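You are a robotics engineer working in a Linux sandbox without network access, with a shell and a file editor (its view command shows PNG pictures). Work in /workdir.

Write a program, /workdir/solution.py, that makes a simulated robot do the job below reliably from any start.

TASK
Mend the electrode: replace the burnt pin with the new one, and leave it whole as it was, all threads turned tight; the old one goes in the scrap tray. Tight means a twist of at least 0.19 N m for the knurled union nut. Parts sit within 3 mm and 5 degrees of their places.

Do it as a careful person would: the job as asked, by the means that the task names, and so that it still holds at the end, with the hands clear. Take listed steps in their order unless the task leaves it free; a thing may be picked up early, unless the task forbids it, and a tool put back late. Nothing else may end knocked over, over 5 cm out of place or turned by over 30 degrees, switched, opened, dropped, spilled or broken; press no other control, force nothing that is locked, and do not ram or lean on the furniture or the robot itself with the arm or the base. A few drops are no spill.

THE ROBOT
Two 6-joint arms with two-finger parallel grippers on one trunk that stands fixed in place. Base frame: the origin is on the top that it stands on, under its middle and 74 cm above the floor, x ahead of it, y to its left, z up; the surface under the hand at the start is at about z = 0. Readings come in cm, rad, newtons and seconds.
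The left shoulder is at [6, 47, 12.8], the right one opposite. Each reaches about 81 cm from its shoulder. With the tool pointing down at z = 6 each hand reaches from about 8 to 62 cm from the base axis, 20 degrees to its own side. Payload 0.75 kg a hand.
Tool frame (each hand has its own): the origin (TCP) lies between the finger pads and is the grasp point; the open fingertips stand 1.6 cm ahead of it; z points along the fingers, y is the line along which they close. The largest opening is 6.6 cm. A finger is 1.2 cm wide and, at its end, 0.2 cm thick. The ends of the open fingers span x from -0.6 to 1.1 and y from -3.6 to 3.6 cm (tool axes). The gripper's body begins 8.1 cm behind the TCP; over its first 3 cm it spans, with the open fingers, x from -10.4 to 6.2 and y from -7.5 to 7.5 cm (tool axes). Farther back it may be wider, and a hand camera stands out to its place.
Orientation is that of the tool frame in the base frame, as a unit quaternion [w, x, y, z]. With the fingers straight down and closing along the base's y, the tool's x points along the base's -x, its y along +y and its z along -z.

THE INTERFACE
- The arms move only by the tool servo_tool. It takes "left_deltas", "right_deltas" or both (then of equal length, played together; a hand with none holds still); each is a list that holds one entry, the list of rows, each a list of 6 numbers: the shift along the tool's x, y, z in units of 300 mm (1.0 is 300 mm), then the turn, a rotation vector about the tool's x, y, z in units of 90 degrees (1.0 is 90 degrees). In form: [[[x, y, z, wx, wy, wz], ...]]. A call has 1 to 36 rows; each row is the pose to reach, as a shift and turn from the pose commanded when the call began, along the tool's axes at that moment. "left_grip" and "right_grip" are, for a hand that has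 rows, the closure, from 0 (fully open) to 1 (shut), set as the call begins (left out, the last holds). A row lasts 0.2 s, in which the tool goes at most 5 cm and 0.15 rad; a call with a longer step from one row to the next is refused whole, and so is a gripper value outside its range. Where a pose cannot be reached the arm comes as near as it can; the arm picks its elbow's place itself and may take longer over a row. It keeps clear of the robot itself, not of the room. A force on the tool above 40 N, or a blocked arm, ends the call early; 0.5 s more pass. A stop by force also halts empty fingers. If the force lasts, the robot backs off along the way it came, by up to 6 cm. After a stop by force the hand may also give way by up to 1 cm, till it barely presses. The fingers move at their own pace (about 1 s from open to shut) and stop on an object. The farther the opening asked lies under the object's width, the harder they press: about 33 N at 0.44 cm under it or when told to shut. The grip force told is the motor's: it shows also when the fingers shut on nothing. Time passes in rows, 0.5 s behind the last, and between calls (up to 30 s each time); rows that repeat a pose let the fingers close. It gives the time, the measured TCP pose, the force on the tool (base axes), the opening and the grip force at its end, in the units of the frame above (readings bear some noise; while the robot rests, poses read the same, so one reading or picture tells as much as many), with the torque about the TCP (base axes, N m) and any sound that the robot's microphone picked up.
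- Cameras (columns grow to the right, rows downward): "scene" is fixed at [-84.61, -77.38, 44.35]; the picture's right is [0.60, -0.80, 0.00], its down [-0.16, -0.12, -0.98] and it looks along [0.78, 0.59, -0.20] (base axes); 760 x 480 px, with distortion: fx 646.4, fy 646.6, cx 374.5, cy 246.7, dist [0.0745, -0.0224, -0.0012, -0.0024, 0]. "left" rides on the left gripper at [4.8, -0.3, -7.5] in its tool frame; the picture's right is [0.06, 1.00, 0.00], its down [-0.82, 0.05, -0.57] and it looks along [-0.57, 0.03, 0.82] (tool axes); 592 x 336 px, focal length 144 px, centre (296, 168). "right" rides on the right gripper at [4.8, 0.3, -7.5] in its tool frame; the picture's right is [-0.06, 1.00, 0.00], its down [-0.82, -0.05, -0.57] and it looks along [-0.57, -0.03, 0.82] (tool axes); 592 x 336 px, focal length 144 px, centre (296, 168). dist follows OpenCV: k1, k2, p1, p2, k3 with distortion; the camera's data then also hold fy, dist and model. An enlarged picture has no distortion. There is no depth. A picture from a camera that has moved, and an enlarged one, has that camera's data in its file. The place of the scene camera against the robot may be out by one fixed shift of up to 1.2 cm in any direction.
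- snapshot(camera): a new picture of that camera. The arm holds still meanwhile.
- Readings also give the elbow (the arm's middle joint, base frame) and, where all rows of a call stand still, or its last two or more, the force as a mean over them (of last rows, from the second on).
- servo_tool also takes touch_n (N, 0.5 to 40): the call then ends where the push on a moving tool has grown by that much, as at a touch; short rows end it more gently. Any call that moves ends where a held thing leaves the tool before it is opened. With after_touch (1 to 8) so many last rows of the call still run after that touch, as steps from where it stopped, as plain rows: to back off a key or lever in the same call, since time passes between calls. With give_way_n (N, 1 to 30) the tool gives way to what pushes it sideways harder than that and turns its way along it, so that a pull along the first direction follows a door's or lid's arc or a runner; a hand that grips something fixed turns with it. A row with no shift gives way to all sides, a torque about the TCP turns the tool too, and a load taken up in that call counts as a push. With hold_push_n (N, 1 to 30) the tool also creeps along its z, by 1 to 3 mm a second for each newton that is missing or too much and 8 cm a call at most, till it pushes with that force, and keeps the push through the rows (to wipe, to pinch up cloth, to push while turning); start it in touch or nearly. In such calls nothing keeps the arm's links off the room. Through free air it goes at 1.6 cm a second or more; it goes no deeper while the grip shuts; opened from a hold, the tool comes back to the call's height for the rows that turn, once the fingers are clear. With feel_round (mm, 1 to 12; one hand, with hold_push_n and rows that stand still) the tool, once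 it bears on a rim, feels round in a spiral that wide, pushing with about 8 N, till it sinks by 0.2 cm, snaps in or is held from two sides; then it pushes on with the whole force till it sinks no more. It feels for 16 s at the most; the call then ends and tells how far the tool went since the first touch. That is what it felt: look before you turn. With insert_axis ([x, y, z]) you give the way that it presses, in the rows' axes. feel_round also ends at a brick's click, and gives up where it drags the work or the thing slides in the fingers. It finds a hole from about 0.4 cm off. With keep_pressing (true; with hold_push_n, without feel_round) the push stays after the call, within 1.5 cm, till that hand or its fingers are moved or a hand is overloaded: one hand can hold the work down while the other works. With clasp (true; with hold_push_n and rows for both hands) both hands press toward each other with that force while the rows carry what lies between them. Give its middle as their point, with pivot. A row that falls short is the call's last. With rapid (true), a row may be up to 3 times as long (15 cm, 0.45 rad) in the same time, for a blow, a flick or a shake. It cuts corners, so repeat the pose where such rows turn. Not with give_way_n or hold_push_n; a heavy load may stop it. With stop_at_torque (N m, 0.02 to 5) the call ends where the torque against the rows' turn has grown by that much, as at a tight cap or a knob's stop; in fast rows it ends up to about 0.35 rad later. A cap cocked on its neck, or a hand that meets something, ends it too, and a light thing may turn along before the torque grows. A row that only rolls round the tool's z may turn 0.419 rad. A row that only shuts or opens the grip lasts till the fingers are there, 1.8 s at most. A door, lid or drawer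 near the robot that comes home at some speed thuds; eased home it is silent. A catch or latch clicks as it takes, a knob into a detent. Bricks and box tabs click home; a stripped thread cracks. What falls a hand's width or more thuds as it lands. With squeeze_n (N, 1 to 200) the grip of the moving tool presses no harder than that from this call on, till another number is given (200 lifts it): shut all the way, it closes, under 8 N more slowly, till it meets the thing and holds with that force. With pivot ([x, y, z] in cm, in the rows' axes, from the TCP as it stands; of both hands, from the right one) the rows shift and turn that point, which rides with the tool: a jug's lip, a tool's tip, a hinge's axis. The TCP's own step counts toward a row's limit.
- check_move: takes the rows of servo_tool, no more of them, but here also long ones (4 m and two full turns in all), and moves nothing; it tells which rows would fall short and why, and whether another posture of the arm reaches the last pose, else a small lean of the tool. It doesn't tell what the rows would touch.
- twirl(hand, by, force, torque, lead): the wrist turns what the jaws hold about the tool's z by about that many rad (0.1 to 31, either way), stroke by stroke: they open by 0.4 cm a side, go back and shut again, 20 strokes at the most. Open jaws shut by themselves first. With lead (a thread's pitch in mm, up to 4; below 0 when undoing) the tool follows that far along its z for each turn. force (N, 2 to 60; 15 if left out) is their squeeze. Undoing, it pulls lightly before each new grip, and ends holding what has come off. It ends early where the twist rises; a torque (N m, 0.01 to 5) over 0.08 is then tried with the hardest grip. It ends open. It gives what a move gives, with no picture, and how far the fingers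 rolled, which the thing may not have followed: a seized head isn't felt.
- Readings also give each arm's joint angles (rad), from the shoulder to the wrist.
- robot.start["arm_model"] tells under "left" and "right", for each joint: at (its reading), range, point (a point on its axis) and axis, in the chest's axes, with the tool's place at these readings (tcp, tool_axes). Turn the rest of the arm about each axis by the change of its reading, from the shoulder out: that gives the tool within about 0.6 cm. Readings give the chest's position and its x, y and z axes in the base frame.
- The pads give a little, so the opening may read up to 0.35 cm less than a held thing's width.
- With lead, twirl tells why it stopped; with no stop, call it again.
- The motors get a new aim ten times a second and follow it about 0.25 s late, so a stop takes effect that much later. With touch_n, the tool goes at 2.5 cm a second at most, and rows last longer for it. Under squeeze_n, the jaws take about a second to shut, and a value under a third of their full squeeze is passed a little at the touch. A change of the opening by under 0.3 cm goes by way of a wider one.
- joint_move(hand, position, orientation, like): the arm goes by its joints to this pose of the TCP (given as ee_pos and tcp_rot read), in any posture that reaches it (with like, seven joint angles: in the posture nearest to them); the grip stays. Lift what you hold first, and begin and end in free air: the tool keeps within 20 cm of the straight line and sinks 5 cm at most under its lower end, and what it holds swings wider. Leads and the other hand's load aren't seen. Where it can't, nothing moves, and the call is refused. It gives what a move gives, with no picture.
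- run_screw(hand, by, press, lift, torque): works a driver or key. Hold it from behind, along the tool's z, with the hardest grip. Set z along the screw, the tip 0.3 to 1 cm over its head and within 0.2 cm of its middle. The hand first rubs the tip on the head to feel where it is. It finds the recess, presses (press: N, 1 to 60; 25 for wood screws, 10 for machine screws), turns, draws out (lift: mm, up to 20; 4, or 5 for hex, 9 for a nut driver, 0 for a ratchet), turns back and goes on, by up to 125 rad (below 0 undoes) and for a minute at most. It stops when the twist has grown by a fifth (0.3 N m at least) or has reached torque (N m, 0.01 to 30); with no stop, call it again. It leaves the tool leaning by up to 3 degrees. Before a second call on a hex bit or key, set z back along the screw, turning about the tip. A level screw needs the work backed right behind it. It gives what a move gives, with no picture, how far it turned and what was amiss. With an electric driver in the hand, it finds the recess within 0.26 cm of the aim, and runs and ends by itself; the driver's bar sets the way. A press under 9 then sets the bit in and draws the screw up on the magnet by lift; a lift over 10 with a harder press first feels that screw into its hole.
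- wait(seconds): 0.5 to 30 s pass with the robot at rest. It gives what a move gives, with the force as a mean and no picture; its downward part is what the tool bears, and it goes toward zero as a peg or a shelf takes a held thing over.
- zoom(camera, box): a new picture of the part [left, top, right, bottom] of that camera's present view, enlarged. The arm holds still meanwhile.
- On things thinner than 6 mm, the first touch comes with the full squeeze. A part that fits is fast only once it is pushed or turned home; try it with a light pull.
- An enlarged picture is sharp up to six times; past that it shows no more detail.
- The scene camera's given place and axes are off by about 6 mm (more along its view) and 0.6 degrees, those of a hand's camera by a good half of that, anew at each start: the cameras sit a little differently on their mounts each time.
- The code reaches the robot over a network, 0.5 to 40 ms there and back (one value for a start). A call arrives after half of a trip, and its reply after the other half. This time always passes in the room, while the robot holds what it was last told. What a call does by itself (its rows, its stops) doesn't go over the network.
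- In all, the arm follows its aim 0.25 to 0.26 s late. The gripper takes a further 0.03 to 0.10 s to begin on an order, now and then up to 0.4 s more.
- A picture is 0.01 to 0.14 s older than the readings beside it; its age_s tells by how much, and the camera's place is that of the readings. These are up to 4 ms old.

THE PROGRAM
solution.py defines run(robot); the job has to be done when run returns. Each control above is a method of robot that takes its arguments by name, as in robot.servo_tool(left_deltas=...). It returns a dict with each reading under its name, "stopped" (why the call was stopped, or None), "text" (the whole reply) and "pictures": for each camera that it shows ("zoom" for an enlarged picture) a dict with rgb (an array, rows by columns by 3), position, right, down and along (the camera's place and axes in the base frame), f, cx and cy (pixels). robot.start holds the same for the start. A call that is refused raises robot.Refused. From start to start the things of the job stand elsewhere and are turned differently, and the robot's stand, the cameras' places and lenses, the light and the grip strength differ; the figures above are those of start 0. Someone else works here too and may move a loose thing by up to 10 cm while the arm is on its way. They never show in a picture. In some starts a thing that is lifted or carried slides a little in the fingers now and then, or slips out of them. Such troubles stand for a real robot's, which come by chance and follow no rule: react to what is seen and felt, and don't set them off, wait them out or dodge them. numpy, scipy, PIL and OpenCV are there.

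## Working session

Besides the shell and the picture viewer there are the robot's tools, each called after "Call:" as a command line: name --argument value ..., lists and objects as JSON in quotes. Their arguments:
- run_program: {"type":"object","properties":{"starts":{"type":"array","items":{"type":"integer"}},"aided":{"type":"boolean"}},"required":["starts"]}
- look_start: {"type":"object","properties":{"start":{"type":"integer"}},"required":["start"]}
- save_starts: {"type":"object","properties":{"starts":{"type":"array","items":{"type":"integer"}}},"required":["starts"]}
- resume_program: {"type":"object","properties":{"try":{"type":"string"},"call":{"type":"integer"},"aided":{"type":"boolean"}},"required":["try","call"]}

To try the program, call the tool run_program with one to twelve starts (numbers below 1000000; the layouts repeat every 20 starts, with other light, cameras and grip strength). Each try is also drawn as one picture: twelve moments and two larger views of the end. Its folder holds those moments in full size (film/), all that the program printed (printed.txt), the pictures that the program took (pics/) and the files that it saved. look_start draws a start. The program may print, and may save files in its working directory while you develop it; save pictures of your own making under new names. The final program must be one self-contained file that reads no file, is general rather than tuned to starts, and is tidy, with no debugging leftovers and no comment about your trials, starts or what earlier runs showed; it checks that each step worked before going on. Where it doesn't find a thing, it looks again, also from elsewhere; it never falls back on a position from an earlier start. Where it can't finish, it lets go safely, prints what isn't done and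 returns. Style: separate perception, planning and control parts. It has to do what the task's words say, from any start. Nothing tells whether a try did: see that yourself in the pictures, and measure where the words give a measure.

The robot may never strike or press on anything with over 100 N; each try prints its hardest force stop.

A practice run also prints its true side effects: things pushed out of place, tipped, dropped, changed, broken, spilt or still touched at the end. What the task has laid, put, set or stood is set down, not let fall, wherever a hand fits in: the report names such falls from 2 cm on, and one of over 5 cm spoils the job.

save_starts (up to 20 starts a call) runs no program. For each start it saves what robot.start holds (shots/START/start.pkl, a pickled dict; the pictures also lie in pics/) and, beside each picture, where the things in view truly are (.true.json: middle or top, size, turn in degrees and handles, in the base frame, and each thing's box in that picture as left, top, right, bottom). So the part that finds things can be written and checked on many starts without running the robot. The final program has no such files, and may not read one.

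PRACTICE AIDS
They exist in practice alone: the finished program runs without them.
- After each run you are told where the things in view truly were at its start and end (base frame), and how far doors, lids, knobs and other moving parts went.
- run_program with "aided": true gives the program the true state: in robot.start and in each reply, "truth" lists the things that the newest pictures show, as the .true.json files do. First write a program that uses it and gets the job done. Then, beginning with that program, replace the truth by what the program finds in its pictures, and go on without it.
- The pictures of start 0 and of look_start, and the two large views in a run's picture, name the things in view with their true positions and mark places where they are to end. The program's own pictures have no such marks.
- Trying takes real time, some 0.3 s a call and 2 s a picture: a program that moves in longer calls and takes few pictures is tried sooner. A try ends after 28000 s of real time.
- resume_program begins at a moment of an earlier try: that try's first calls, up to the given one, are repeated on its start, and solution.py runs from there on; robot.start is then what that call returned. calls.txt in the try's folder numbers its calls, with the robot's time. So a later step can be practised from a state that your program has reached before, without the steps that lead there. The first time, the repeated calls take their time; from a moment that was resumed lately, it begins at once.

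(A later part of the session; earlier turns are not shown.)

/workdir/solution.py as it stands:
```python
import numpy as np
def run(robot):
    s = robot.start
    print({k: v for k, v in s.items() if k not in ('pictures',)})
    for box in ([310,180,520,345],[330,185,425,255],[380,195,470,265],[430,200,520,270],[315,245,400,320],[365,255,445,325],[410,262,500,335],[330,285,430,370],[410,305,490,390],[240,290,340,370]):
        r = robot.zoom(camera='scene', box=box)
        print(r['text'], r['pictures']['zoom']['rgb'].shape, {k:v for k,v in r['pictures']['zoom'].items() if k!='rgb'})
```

View /workdir/pics/scenes0.png

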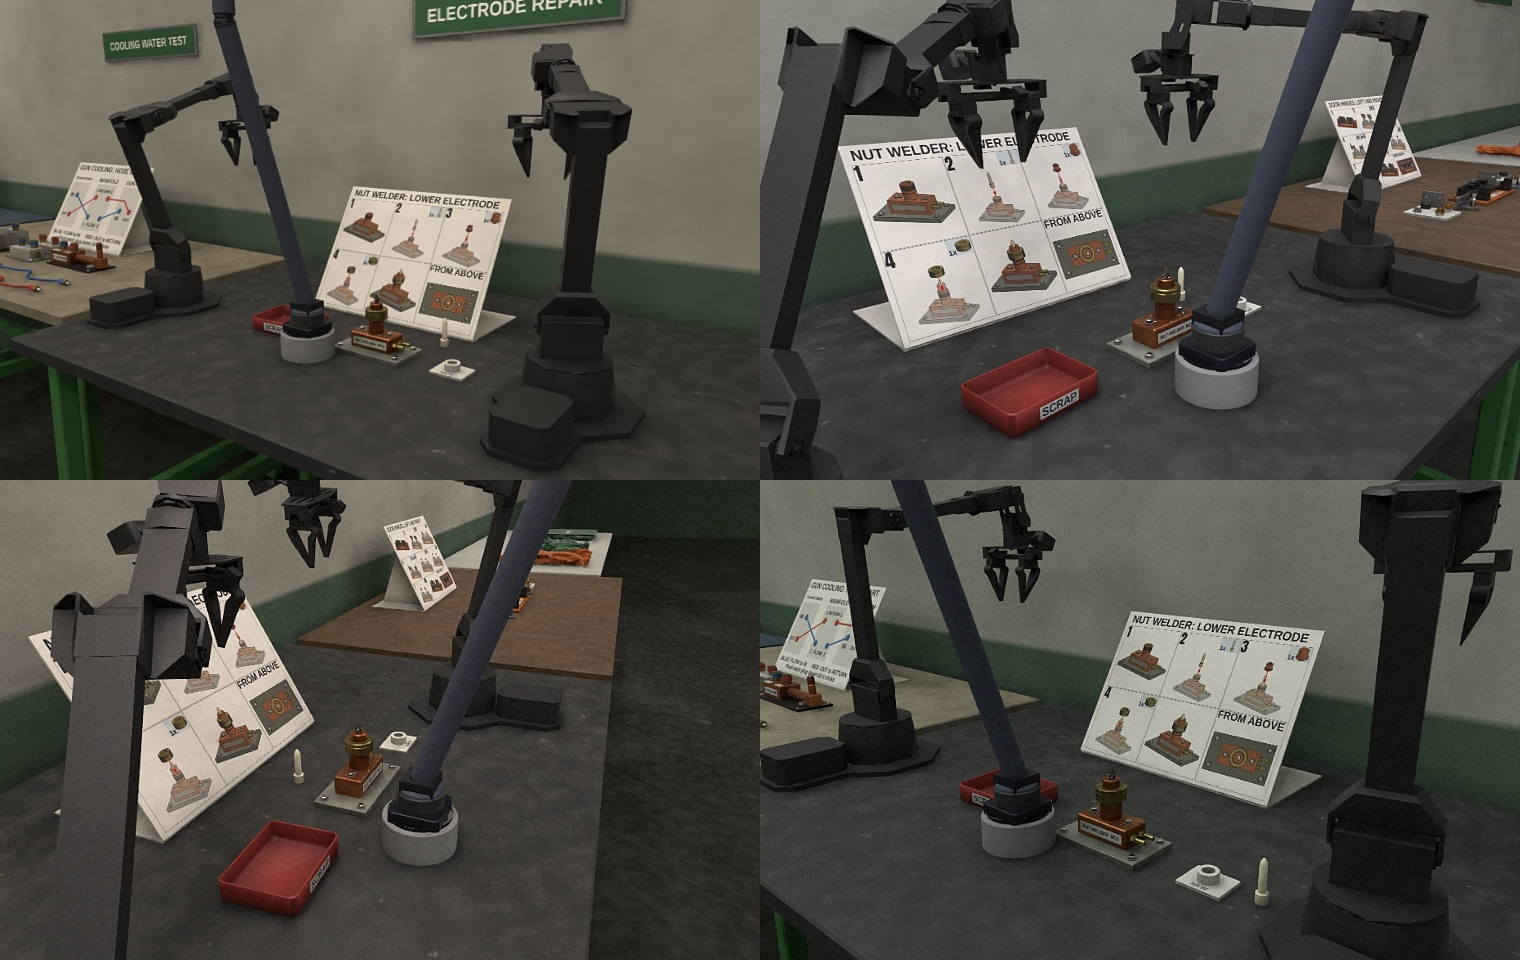

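View /workdir/pics/scenes4.png

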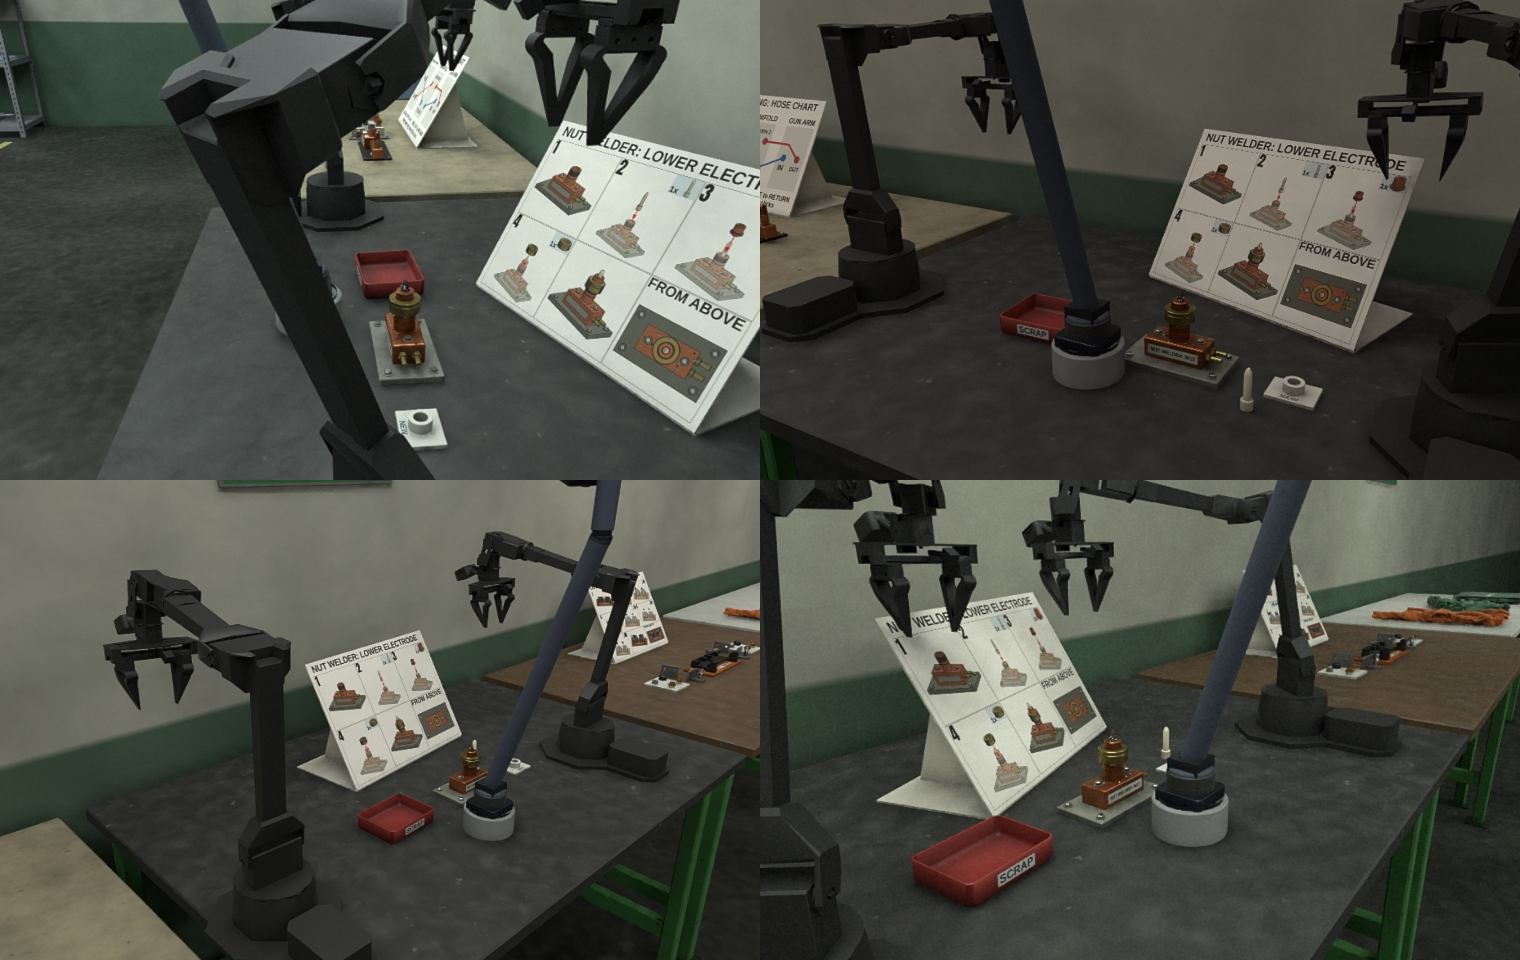

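View /workdir/pics/scenes8.png

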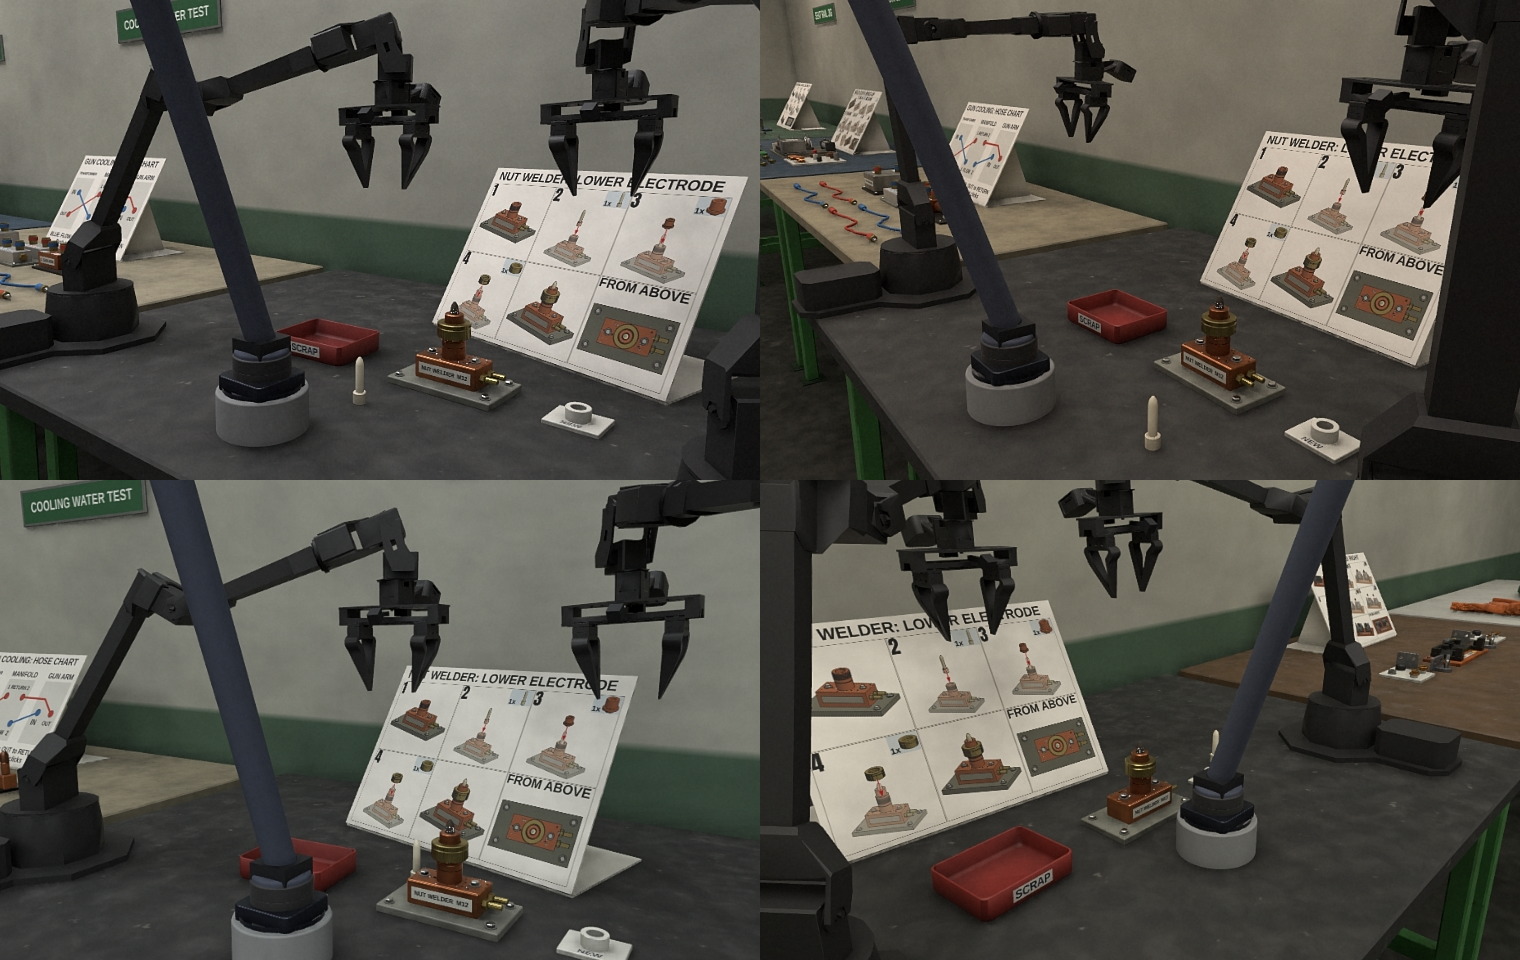

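View /workdir/pics/scenes12.png

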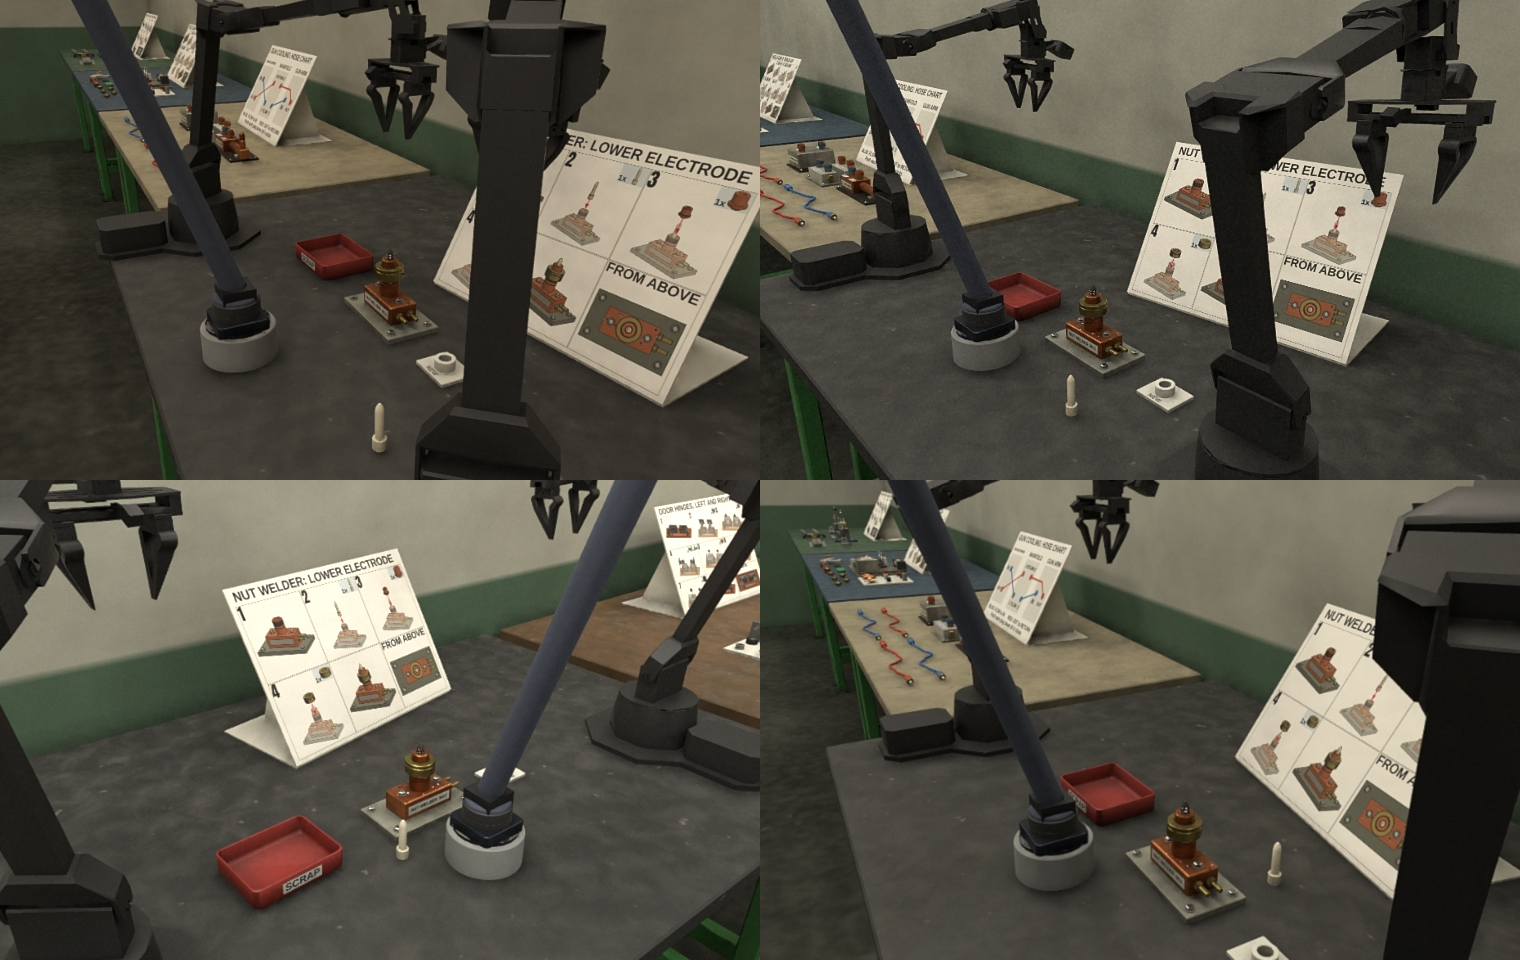

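View /workdir/pics/scenes16.png

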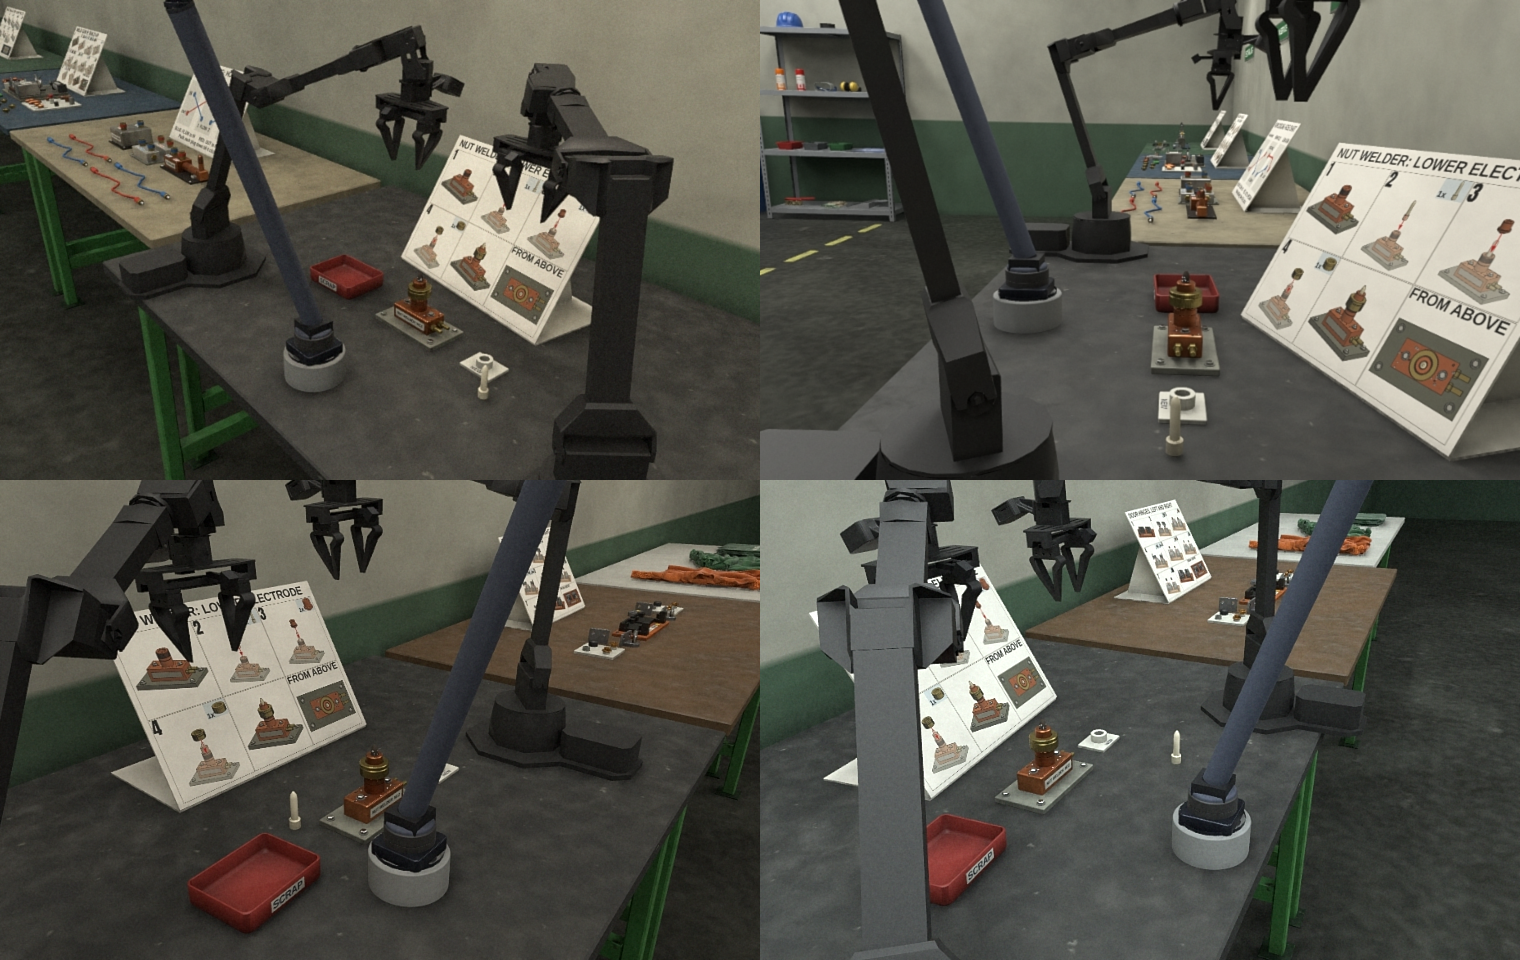

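```bash
mkdir -p /workdir/dev && cd /workdir && cat > dev/explib.py <<'EOF'
import numpy as np, pickle, time
from scipy.spatial.transform import Rotation as Rot
np.set_printoptions(precision=3, suppress=True, linewidth=160)
def quat_R(q): return Rot.from_quat([q[1],q[2],q[3],q[0]]).as_matrix()
def R_quat(R):
    q=Rot.from_matrix(R).as_quat(); return [float(q[3]),float(q[0]),float(q[1]),float(q[2])]
def down(yaw, pitch=0.0):
    "tool down; camera looks toward heading yaw (deg)"
    return Rot.from_euler('z',yaw,degrees=True).as_matrix()@Rot.from_euler('y',-pitch,degrees=True).as_matrix()@np.diag([-1.,1,-1])
LOG=[]
def truth(r,name):
    for t in r.get('truth',[]):
        if t['name']==name: return t
class Arm:
    def __init__(s,robot,side):
        s.r=robot; s.side=side; s.last=robot.start
    @property
    def p(s): return np.array(s.last[s.side+'_ee_pos'])
    @property
    def R(s): return quat_R(s.last[s.side+'_tcp_rot'])
    def take(s,r,tag=''):
        s.last=r
        print(tag,'t',r['time'],'p',s.p,'rv',np.degrees(Rot.from_matrix(s.R@np.diag([-1.,1,-1])).as_rotvec()),'F',r[s.side+'_wrist_force'],'T',r[s.side+'_torque'],'w',r[s.side+'_grip_width'],r[s.side+'_finger_force'],r['stopped'] or '')
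        return r
    def rel(s,d,w=(0,0,0),step=2.5,hold=1,grip=None,tag='',**kw):
        d=s.R.T@np.array(d,float); w=s.R.T@np.array(w,float)
        n=max(1,int(np.ceil(max(np.linalg.norm(d)/step,np.linalg.norm(w)/0.12))))
        n=min(n,36-hold)
        rows=[list(d*k/n/30)+list(w*k/n/(np.pi/2)) for k in range(1,n+1)]
        rows+= [rows[-1]]*hold
        a={s.side+'_deltas':[[[float(x) for x in r] for r in rows]]}
        if grip is not None: a[s.side+'_grip']=grip
        return s.take(s.r.servo_tool(**a,**kw),tag)
    def goto(s,p,R=None,n=1,**kw):
        for i in range(n):
            w=Rot.from_matrix(R@s.R.T).as_rotvec() if R is not None else (0,0,0)
            r=s.rel(np.array(p)-s.p,w,**kw)
        return r
    def shot(s,box=None,cam=None,tag=''):
        cam=cam or s.side
        r=s.r.snapshot(camera=cam) if box is None else s.r.zoom(camera=cam,box=box)
        pic=r['pictures']['zoom' if box is not None else cam]
        LOG.append(dict(tag=tag,cam=cam,pic=pic,read={k:v for k,v in s.last.items() if k!='pictures'},rep={k:v for k,v in r.items() if k!='pictures'}))
        return pic
def save(): pickle.dump(LOG,open('log.pkl','wb'))
EOF
cat > dev/mk.sh <<'EOF'
#!/bin/bash
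cat /workdir/dev/explib.py "$@" > /workdir/solution.py
EOF
chmod +x dev/mk.sh
cat > dev/e1.py <<'EOF'
def run(robot):
    import os
    print(os.getcwd())
    a=Arm(robot,'right')
    c=np.array(truth(robot.start,'knurled union nut')['centre'])
    t0=time.time()
    r=a.goto([c[0],c[1],26],down(90))
    print(r['text'], r['pictures'].keys(), r.keys(), time.time()-t0)
    a.goto([c[0],c[1],26],down(90))
    a.goto([c[0],c[1],26],down(90))
    p=a.shot(); print(LOG[-1]['rep'])
    p=a.shot([148,10,444,178]); print(LOG[-1]['rep'], p['rgb'].shape,p['f'],p['cx'],p['cy'])
    a.goto([c[0],c[1],16],down(90),n=3)
    a.shot(); a.shot([197,50,395,162]); a.shot([246,90,345,146])
    for i in range(3): a.take(robot.wait(seconds=2),'wait')
    for d in [(0.05,0,0)]*6+[(-0.05,0,0)]*6+[(0,0.1,0)]*8+[(0,-0.1,0)]*8+[(0,0,0.1)]*8+[(0,0,-0.1)]*8:
        a.rel(d,tag=str(d))
    for yaw in (45,0,135,180):
        a.goto([c[0],c[1],16],down(yaw),n=2)
        a.shot([148,10,444,178]); a.shot([246,90,345,146])
    save()
EOF
dev/mk.sh dev/e1.py
```

```text
(no output)
```

Call:
run_program --starts '[10]' --aided true

```text
start 10: the program ran to its end; ended at 72 s after 74 calls; force stops 0; side effects: none; picture: runs/003_start10/film.png
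truly, at the start (base frame, cm): new pin middle [24.4, -2.3, 2.9], turned -67.0 degrees; electrode head middle [18.0, -10.0, 8.4], turned -90.0 degrees; knurled union nut middle [18.0, -10.0, 7.7], turned -90.0 degrees; burnt pin middle [18.0, -10.0, 8.4], turned -90.0 degrees; scrap tray top [18.5, 12.5, 0.4], turned -87.0 degrees; leaflet middle [44.2, -3.2, 13.3], turned -105.0 degrees; scrap tray middle [18.5, 12.5, 1.5], turned -87.0 degrees; pin stand middle [17.5, -26.5, 1.0], turned -90.0 degrees
truly, at the end (base frame, cm): new pin middle [24.4, -2.3, 2.9], turned -67.0 degrees; electrode head middle [18.0, -10.0, 8.4], turned -90.0 degrees; knurled union nut middle [18.0, -10.0, 7.7], turned -90.0 degrees; burnt pin middle [18.0, -10.0, 8.4], turned -90.0 degrees; scrap tray top [18.5, 12.5, 0.4], turned -87.0 degrees; pin stand middle [17.5, -26.5, 1.0], turned -90.0 degrees; leaflet middle [44.2, -3.2, 13.3], turned -105.0 degrees; scrap tray middle [18.5, 12.5, 1.5], turned -87.0 degrees
 0.1 
(0, 0, 0.1) t 45.8 p [ 18.06 -10.19  15.39] rv [-0.637  1.528 90.157] F [2.0, 4.8, -2.5] T [0.09, -0.04, 0.0] w 6.6 0.1 
(0, 0, 0.1) t 46.7 p [ 18.05 -10.23  15.42] rv [-0.764  1.655 90.155] F [1.3, 3.3, -2.5] T [0.08, -0.02, 0.0] w 6.6 0.0 
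(0, 0, 0.1) t 47.6 p [ 18.04 -10.3   15.45] rv [-0.764  1.91  90.154] F [0.0, 1.7, -4.5] T [0.06, -0.04, 0.0] w 6.6 0.1 
(0, 0, 0.1) t 48.5 p [ 18.04 -10.31  15.48] rv [-0.764  1.91  90.154] F [-0.4, 1.6, -5.0] T [0.09, 0.0, -0.03] w 6.6 0.1 
(0, 0, 0.1) t 49.4 p [ 18.01 -10.33  15.56] rv [-0.891  1.91  90.153] F [-0.2, 1.3, -5.3] T [0.11, -0.05, -0.06] w 6.6 0.1 
(0, 0, -0.1) t 50.3 p [ 18.02 -10.31  15.58] rv [-0.764  1.909 89.991] F [0.6, 0.4, -5.4] T [0.12, -0.02, 0.0] w 6.6 0.2 
(0, 0, -0.1) t 51.2 p [ 18.05 -10.26  15.6 ] rv [-0.764  1.655 90.155] F [0.4, 4.9, -2.0] T [-0.05, 0.07, -0.04] w 6.6 0.1 
(0, 0, -0.1) t 52.2 p [ 18.07 -10.22  15.62] rv [-0.636  1.527 90.075] F [1.0, 3.7, -1.8] T [-0.07, 0.04, -0.01] w 6.6 0.2 
(0, 0, -0.1) t 53.1 p [ 18.07 -10.14  15.64] rv [-0.509  1.273 90.158] F [1.6, 4.8, -0.6] T [-0.11, 0.04, -0.01] w 6.6 0.1 
(0, 0, -0.1) t 54.0 p [ 18.09 -10.09  15.64] rv [-0.382  1.146 90.159] F [1.8, 5.3, 1.5] T [-0.08, 0.05, -0.02] w 6.6 0.1 
(0, 0, -0.1) t 54.9 p [ 18.12 -10.05  15.63] rv [-0.254  0.891 90.079] F [2.0, 8.3, 1.5] T [-0.08, 0.06, -0.03] w 6.6 0.0 
(0, 0, -0.1) t 55.8 p [ 18.13 -10.03  15.59] rv [-0.255  0.891 90.16 ] F [1.6, 7.0, 1.6] T [-0.06, 0.0, -0.03] w 6.6 0.0 
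(0, 0, -0.1) t 56.7 p [ 18.13 -10.02  15.58] rv [-0.382  0.763 90.08 ] F [1.9, 6.1, 1.5] T [-0.11, 0.04, -0.07] w 6.6 0.0 
 t 58.9 p [ 18.13 -10.17  15.65] rv [-0.47   0.353 45.283] F [2.0, 4.0, -1.6] T [0.06, -0.05, 0.14] w 6.6 0.1 
 t 59.8 p [ 18.07 -10.15  15.72] rv [-0.353  0.235 44.667] F [1.7, 2.9, -2.5] T [-0.02, -0.04, 0.15] w 6.6 0.0 
 t 61.9 p [ 17.95 -10.08  16.1 ] rv [-0.229  0.     0.229] F [1.0, -1.0, -4.2] T [0.06, -0.08, 0.15] w 6.6 0.0 
 t 62.8 p [17.99 -9.76 16.16] rv [ 0.802 -0.229 -0.229] F [2.6, 6.8, 0.3] T [-0.09, -0.01, 0.12] w 6.6 0.0 
 t 67.6 p [ 17.93 -10.05  16.17] rv [  0.     -0.146 134.61 ] F [1.4, 1.4, 0.7] T [0.09, 0.02, -0.14] w 6.6 0.1 
 t 68.5 p [ 17.93 -10.04  16.17] rv [  0.     -0.146 135.333] F [-0.1, -0.4, -0.7] T [-0.1, -0.05, -0.1] w 6.6 0.0 
 t 70.6 p [17.98 -9.94 16.17] rv [ -0.18   -0.539 179.77 ] F [-1.5, -2.7, -0.3] T [0.1, -0.1, -0.1] w 6.6 0.1 
 t 71.5 p [17.97 -9.96 16.16] rv [   0.18     0.54  -179.999] F [-0.6, -2.5, -0.1] T [0.08, -0.04, -0.11] w 6.6 0.2
```

```bash
cd /workdir; d=$(ls -d runs/* | tail -1); ls $d $d/pics | head -60; cut -c1-900 $d/printed.txt
```

```text
runs/003_start10:
calls.txt
film
film.png
log.pkl
pics
printed.txt
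solution.py

runs/003_start10/pics:
000_left.json
000_left.png
000_right.json
000_right.png
000_scene.json
000_scene.png
005_right.json
005_right.png
006_zoom.json
006_zoom.png
010_right.json
010_right.png
011_zoom.json
011_zoom.png
012_zoom.json
012_zoom.png
071_zoom.json
071_zoom.png
072_zoom.json
072_zoom.png
076_zoom.json
076_zoom.png
077_zoom.json
077_zoom.png
081_zoom.json
081_zoom.png
082_zoom.json
082_zoom.png
085_zoom.json
085_zoom.png
086_zoom.json
086_zoom.png
/workdir/runs/003_start10
 t 3.5 p [ 18.01 -10.3   25.86] rv [-0.763  0.127 89.513] F [-2.8, -7.6, -4.2] T [-0.1, -0.06, -0.12] w 6.6 0.0 
time: 3.5
left_ee_pos: [28.54, 3.98, 25.87]
left_tcp_rot: [-0.005, 0.004, 1.0, 0.011]
left_wrist_force: [-2.4, 3.1, -1.5]
left_torque: [-0.07, -0.04, -0.01]
left_grip_width: 6.6
left_finger_force: 0.1
left_joint angles: [1.087, 0.565, 0.0, 0.634, 0.002, 1.965, 1.08]
left_elbow: [15.79, 28.3, 35.01]
right_ee_pos: [18.01, -10.3, 25.86]
right_tcp_rot: [-0.001, -0.704, 0.71, -0.006]
right_wrist_force: [-2.8, -7.6, -4.2]
right_torque: [-0.1, -0.06, -0.12]
right_grip_width: 6.6
right_finger_force: 0.0
right_joint angles: [1.26, 0.103, 0.0, 1.34, -0.01, 1.707, -0.304]
right_elbow: [8.79, -38.41, 42.0]
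right joints allow a turn about the tool's z of: [3.316, -2.618]
chest position: [0.02, 0.01, 12.8]
chest axes: [[1.0, 0.0, 0.0], [0.0, 1.0, 0.0], [0.0, 0.0, 1.0]] dict_keys([]) dict_keys(['stopped', 'text', 'time', 'left_ee_pos', 'left_tcp_rot', 'left_wrist_force', 'left_torque', 'left_grip_width', 'left_finger_force', 'left_joint angles', 'left_elbow', 'right_ee_pos', 'right_tcp_rot', 'right_wrist_force', 'right_torque', 'right_grip_width', 'right_finger_force', 'right_joint angles', 'right_elbow', "right joints allow a turn about the tool's z of", 'chest position', 'chest axes', 'truth', 'pictures']) 1.8580214977264404
 t 4.5 p [17.99 -9.95 25.99] rv [-0.127  0.    90.162] F [-3.1, -9.5, -4.0] T [-0.03, -0.06, -0.12] w 6.6 0.0 
 t 5.4 p [17.99 -9.94 26.  ] rv [-0.127  0.    90.162] F [-2.4, -8.5, -4.5] T [-0.01, -0.07, -0.1] w 6.6 0.1 
{'stopped': None, 'text': 'taken', 'taken': '', 'truth': [{'name': 'new pin', 'centre': [24.4, -2.3, 2.9], 'size': [1.6, 1.6, 5.7], 'yaw': -67.0, 'tilt': 0, 'foot_top_z': [0.0, 5.7]}, {'name': 'electrode head', 'centre': [18.0, -10.0, 8.4], 'size': [3.0, 2.9, 2.7], 'yaw': -90.0, 'tilt': 0, 'foot_top_z': [7.0, 9.7]}, {'name': 'knurled union nut', 'centre': [18.0, -10.0, 7.7], 'size': [4.2, 4.2, 1.9], 'yaw': -90.0, 'tilt': 0, 'foot_top_z': [6.7, 8.6]}, {'name': 'burnt pin', 'centre': [18.0, -10.0, 8.4], 'size': [1.6, 1.6, 5.7], 'yaw': -90.0, 'tilt': 0, 'foot_top_z': [5.5, 11.2]}, {'name': 'scrap tray', 'top': [18.5, 12.5, 0.4], 'size': [12.4, 9.4], 'yaw': -87.0}, {'name': 'leaflet', 'centre': [44.2, -3.2, 13.3], 'size': [42.0, 19.3, 26.5], 'yaw': -105.0, 'tilt': 0, 'foot_top_z': [0.0, 26.5]}, {'name': 'scrap tray', 'centre': [18.5, 12.5, 1.5], 'size': [13.0, 10.0, 3.0], 'yaw': -87.0, 'tilt
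{'stopped': None, 'text': '2.00 times; it has an f, cx and cy of its own', '2.00 times; it has an f, cx and cy of its own': '', 'truth': [{'name': 'new pin', 'centre': [24.4, -2.3, 2.9], 'size': [1.6, 1.6, 5.7], 'yaw': -67.0, 'tilt': 0, 'foot_top_z': [0.0, 5.7]}, {'name': 'electrode head', 'centre': [18.0, -10.0, 8.4], 'size': [3.0, 2.9, 2.7], 'yaw': -90.0, 'tilt': 0, 'foot_top_z': [7.0, 9.7]}, {'name': 'knurled union nut', 'centre': [18.0, -10.0, 7.7], 'size': [4.2, 4.2, 1.9], 'yaw': -90.0, 'tilt': 0, 'foot_top_z': [6.7, 8.6]}, {'name': 'burnt pin', 'centre': [18.0, -10.0, 8.4], 'size': [1.6, 1.6, 5.7], 'yaw': -90.0, 'tilt': 0, 'foot_top_z': [5.5, 11.2]}, {'name': 'scrap tray', 'top': [18.5, 12.5, 0.4], 'size': [12.4, 9.4], 'yaw': -87.0}, {'name': 'leaflet', 'centre': [44.2, -3.2, 13.3], 'size': [42.0, 19.3, 26.5], 'yaw': -105.0, 'tilt': 0, 'foot_top_z': [0.0, 26.5]}, {'name': 'scrap tr
 t 7.1 p [18.   -9.63 16.46] rv [ 0.509 -0.763 90.079] F [0.4, 0.4, 4.6] T [-0.11, -0.04, -0.07] w 6.6 0.1 
 t 8.0 p [17.89 -9.93 15.93] rv [ 0.127  0.    90.081] F [-0.9, 1.5, 2.8] T [0.06, -0.05, -0.05] w 6.6 0.0 
 t 8.9 p [17.92 -9.97 15.94] rv [ 0.127  0.127 90.081] F [-0.3, 0.2, 2.1] T [0.11, -0.03, -0.11] w 6.6 0.0 
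wait t 11.5 p [ 17.93 -10.    15.91] rv [ 0.127  0.255 90.162] F [-0.5, 0.2, 1.1] T [0.12, 0.0, -0.12] w 6.6 0.1 
wait t 14.0 p [ 17.94 -10.02  15.88] rv [ 0.127  0.255 90.   ] F [-0.5, 0.1, 0.9] T [0.1, 0.0, -0.17] w 6.6 0.1 
wait t 16.5 p [ 17.95 -10.04  15.85] rv [ 0.     0.382 90.   ] F [-1.0, -0.6, 1.0] T [0.09, 0.01, -0.13] w 6.6 0.0 
(0.05, 0, 0) t 17.4 p [ 17.95 -10.04  15.84] rv [ 0.     0.382 90.   ] F [-1.5, -0.5, 1.0] T [0.06, -0.03, -0.1] w 6.6 0.1 
(0.05, 0, 0) t 18.3 p [ 18.02 -10.06  15.83] rv [ 0.     0.382 90.162] F [-1.9, -1.3, 0.6] T [0.06, 0.0, -0.1] w 6.6 0.0 
(0.05, 0, 0) t 19.2 p [ 18.07 -10.08  15.82] rv [ 0.     0.382 90.162] F [-1.5, -1.4, 0.2] T [0.06, 0.0, -0.15] w 6.6 0.1 
(0.05, 0, 0) t 20.1 p [ 18.1  -10.14  15.81] rv [ 0.     0.382 90.162] F [-1.3, -0.7, 0.2] T [0.04, 0.01, -0.14] w 6.6 0.1 
(0.05, 0, 0) t 21.1 p [ 18.11 -10.14  15.8 ] rv [ 0.     0.382 90.   ] F [-1.5, -1.2, 0.3] T [0.01, -0.01, -0.1] w 6.6 0.0 
(0.05, 0, 0) t 22.0 p [ 18.17 -10.15  15.78] rv [ 0.     0.382 90.162] F [-1.4, -0.5, 0.9] T [0.01, -0.01, -0.11] w 6.6 0.1 
(-0.05, 0, 0) t 22.9 p [ 18.17 -10.16  15.77] rv [ 0.     0.382 90.   ] F [-1.7, -0.5, 1.3] T [-0.04, 0.0, -0.12] w 6.6 0.1 
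(-0.05, 0, 0) t 23.8 p [ 18.17 -10.16  15.76] rv [ 0.     0.382 90.   ] F [-0.7, 0.2, 1.5] T [-0.03, 0.04, -0.09] w 6.6 0.0 
(-0.05, 0, 0) t 24.7 p [ 18.17 -10.19  15.76] rv [-0.127  0.509 89.999] F [-1.2, -3.7, 0.6] T [0.09, -0.01, -0.03] w 6.6 0.0 
(-0.05, 0, 0) t 25.6 p [ 18.17 -10.18  15.76] rv [-0.127  0.509 89.999] F [-0.4, -2.9, -0.4] T [0.06, -0.03, 0.01] w 6.6 0.2 
(-0.05, 0, 0) t 26.6 p [ 18.17 -10.18  15.75] rv [-0.127  0.509 89.999] F [0.1, 0.7, -0.1] T [0.01, 0.02, -0.02] w 6.6 0.1 
(-0.05, 0, 0) t 27.5 p [ 18.17 -10.19  15.75] rv [-0.127  0.509 89.999] F [0.1, 0.3, 1.0] T [0.05, 0.03, 0.03] w 6.6 0.1 
(0, 0.1, 0) t 28.4 p [ 18.17 -10.19  15.74] rv [-0.127  0.509 89.999] F [-0.1, -1.7, -0.4] T [0.04, 0.0, 0.04] w 6.6 0.0 
(0, 0.1, 0) t 29.3 p [ 18.2  -10.17  15.73] rv [-0.127  0.509 89.999] F [-1.6, -6.1, -2.6] T [0.09, 0.01, 0.03] w 6.6 0.0 
(0, 0.1, 0) t 30.2 p [ 18.16 -10.17  15.67] rv [-0.127  0.636 89.999] F [-2.3, -8.5, -2.9] T [0.14, -0.01, 0.05] w 6.6 0.1 
(0, 0.1, 0) t 31.1 p [18.21 -9.99 15.66] rv [-0.254  0.636 90.08 ] F [-3.0, -8.7, -2.9] T [0.06, 0.03, 0.08] w 6.6 0.0 
(0, 0.1, 0) t 32.0 p [18.21 -9.95 15.66] rv [-0.254  0.636 90.08 ] F [-1.3, -9.3, -3.4] T [0.11, 0.0, 0.11] w 6.6 0.1 
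(0, 0.1, 0) t 33.0 p [18.19 -9.91 15.64] rv [-0.254  0.636 90.08 ] F [-1.8, -8.2, -2.5] T [0.09, 0.04, 0.12] w 6.6 0.0 
(0, 0.1, 0) t 33.9 p [18.23 -9.79 15.6 ] rv [-0.254  0.636 90.08 ] F [-2.2, -8.2, -1.9] T [0.09, -0.03, 0.06] w 6.6 0.1 
(0, 0.1, 0) t 34.8 p [18.25 -9.66 15.58] rv [-0.254  0.636 90.08 ] F [-2.5, -8.6, -2.2] T [0.09, 0.0, 0.09] w 6.6 0.1 
(0, -0.1, 0) t 35.7 p [18.24 -9.65 15.59] rv [-0.254  0.636 90.08 ] F [-0.2, -2.1, 0.5] T [-0.05, 0.04, 0.06] w 6.6 0.0 
(0, -0.1, 0) t 36.6 p [18.24 -9.65 15.59] rv [-0.254  0.636 90.08 ] F [0.2, -2.8, -1.7] T [0.1, -0.03, 0.09] w 6.6 0.0 
(0, -0.1, 0) t 37.5 p [18.24 -9.62 15.59] rv [-0.127  0.636 90.08 ] F [1.9, 4.0, 2.7] T [-0.08, 0.05, 0.09] w 6.6 0.1 
(0, -0.1, 0) t 38.4 p [18.23 -9.64 15.57] rv [-0.254  0.636 90.08 ] F [3.2, 6.5, 1.5] T [0.03, -0.03, 0.09] w 6.6 0.1 
(0, -0.1, 0) t 39.4 p [18.19 -9.76 15.45] rv [-0.254  0.891 90.079] F [2.5, 6.9, 0.8] T [-0.11, -0.01, 0.05] w 6.6 0.1 
(0, -0.1, 0) t 40.3 p [18.18 -9.83 15.29] rv [-0.382  1.018 90.079] F [2.7, 9.2, 0.9] T [-0.08, 0.05, -0.03] w 6.6 0.0 
(0, -0.1, 0) t 41.2 p [18.14 -9.88 15.24] rv [-0.382  1.146 90.159] F [3.3, 9.6, 0.1] T [0.05, 0.0, -0.02] w 6.6 0.1 
(0, -0.1, 0) t 42.1 p [18.13 -9.98 15.23] rv [-0.509  1.272 90.077] F [4.0, 10.8, 1.5] T [-0.05, 0.01, -0.05] w 6.6 0.0 
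(0, 0, 0.1) t 43.0 p [18.11 -9.99 15.29] rv [-0.382  1.145 90.078] F [2.5, 9.2, 0.3] T [0.07, -0.02, -0.02] w 6.6 0.1 
(0, 0, 0.1) t 43.9 p [ 18.1  -10.03  15.32] rv [-0.509  1.273 90.158] F [2.6, 9.0, -0.7] T [0.09, -0.05, -0.01] w 6.6 0.0 
(0, 0, 0.1) t 44.9 p [ 18.08 -10.12  15.33] rv [-0.509  1.528 90.157] F [1.0, 6.0, -1.0] T [0.1, -0.01, -0.05] w 6.6 0.1 
(0, 0, 0.1) t 45.8 p [ 18.06 -10.19  15.39] rv [-0.637  1.528 90.157] F [2.0, 4.8, -2.5] T [0.09, -0.04, 0.0] w 6.6 0.1 
(0, 0, 0.1) t 46.7 p [ 18.05 -10.23  15.42] rv [-0.764  1.655 90.155] F [1.3, 3.3, -2.5] T [0.08, -0.02, 0.0] w 6.6 0.0 
(0, 0, 0.1) t 47.6 p [ 18.04 -10.3   15.45] rv [-0.764  1.91  90.154] F [0.0, 1.7, -4.5] T [0.06, -0.04, 0.0] w 6.6 0.1 
(0, 0, 0.1) t 48.5 p [ 18.04 -10.31  15.48] rv [-0.764  1.91  90.154] F [-0.4, 1.6, -5.0] T [0.09, 0.0, -0.03] w 6.6 0.1 
(0, 0, 0.1) t 49.4 p [ 18.01 -10.33  15.56] rv [-0.891  1.91  90.153] F [-0.2, 1.3, -5.3] T [0.11, -0.05, -0.06] w 6.6 0.1 
(0, 0, -0.1) t 50.3 p [ 18.02 -10.31  15.58] rv [-0.764  1.909 89.991] F [0.6, 0.4, -5.4] T [0.12, -0.02, 0.0] w 6.6 0.2 
(0, 0, -0.1) t 51.2 p [ 18.05 -10.26  15.6 ] rv [-0.764  1.655 90.155] F [0.4, 4.9, -2.0] T [-0.05, 0.07, -0.04] w 6.6 0.1 
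(0, 0, -0.1) t 52.2 p [ 18.07 -10.22  15.62] rv [-0.636  1.527 90.075] F [1.0, 3.7, -1.8] T [-0.07, 0.04, -0.01] w 6.6 0.2 
(0, 0, -0.1) t 53.1 p [ 18.07 -10.14  15.64] rv [-0.509  1.273 90.158] F [1.6, 4.8, -0.6] T [-0.11, 0.04, -0.01] w 6.6 0.1 
(0, 0, -0.1) t 54.0 p [ 18.09 -10.09  15.64] rv [-0.382  1.146 90.159] F [1.8, 5.3, 1.5] T [-0.08, 0.05, -0.02] w 6.6 0.1 
(0, 0, -0.1) t 54.9 p [ 18.12 -10.05  15.63] rv [-0.254  0.891 90.079] F [2.0, 8.3, 1.5] T [-0.08, 0.06, -0.03] w 6.6 0.0 
(0, 0, -0.1) t 55.8 p [ 18.13 -10.03  15.59] rv [-0.255  0.891 90.16 ] F [1.6, 7.0, 1.6] T [-0.06, 0.0, -0.03] w 6.6 0.0 
(0, 0, -0.1) t 56.7 p [ 18.13 -10.02  15.58] rv [-0.382  0.763 90.08 ] F [1.9, 6.1, 1.5] T [-0.11, 0.04, -0.07] w 6.6 0.0 
 t 58.9 p [ 18.13 -10.17  15.65] rv [-0.47   0.353 45.283] F [2.0, 4.0, -1.6] T [0.06, -0.05, 0.14] w 6.6 0.1 
 t 59.8 p [ 18.07 -10.15  15.72] rv [-0.353  0.235 44.667] F [1.7, 2.9, -2.5] T [-0.02, -0.04, 0.15] w 6.6 0.0 
 t 61.9 p [ 17.95 -10.08  16.1 ] rv [-0.229  0.     0.229] F [1.0, -1.0, -4.2] T [0.06, -0.08, 0.15] w 6.6 0.0 
 t 62.8 p [17.99 -9.76 16.16] rv [ 0.802 -0.229 -0.229] F [2.6, 6.8, 0.3] T [-0.09, -0.01, 0.12] w 6.6 0.0 
 t 67.6 p [ 17.93 -10.05  16.17] rv [  0.     -0.146 134.61 ] F [1.4, 1.4, 0.7] T [0.09, 0.02, -0.14] w 6.6 0.1 
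 t 68.5 p [ 17.93 -10.04  16.17] rv [  0.     -0.146 135.333] F [-0.1, -0.4, -0.7] T [-0.1, -0.05, -0.1] w 6.6 0.0 
 t 70.6 p [17.98 -9.94 16.17] rv [ -0.18   -0.539 179.77 ] F [-1.5, -2.7, -0.3] T [0.1, -0.1, -0.1] w 6.6 0.1 
 t 71.5 p [17.97 -9.96 16.16] rv [   0.18     0.54  -179.999] F [-0.6, -2.5, -0.1] T [0.08, -0.04, -0.11] w 6.6 0.2 
```

```bash
cd /workdir && cat > dev/mont.py <<'EOF'
import sys
from PIL import Image, ImageDraw
out=sys.argv[1]; cols=int(sys.argv[2]); fs=sys.argv[3:]
ims=[Image.open(f).convert('RGB') for f in fs]
w=max(i.width for i in ims); h=max(i.height for i in ims)
M=Image.new('RGB',(w*cols,h*((len(ims)+cols-1)//cols)))
for k,(i,f) in enumerate(zip(ims,fs)):
    ImageDraw.Draw(i).text((2,2),f.split('/')[-1],fill=(255,255,0))
    M.paste(i,((k%cols)*w,(k//cols)*h))
M.save(out)
EOF
cd runs/003_start10/pics && python3 /workdir/dev/mont.py /workdir/pics/m.png 2 005_right.png 006_zoom.png 010_right.png 011_zoom.png 012_zoom.png 076_zoom.png
```

```text
(no output)
```

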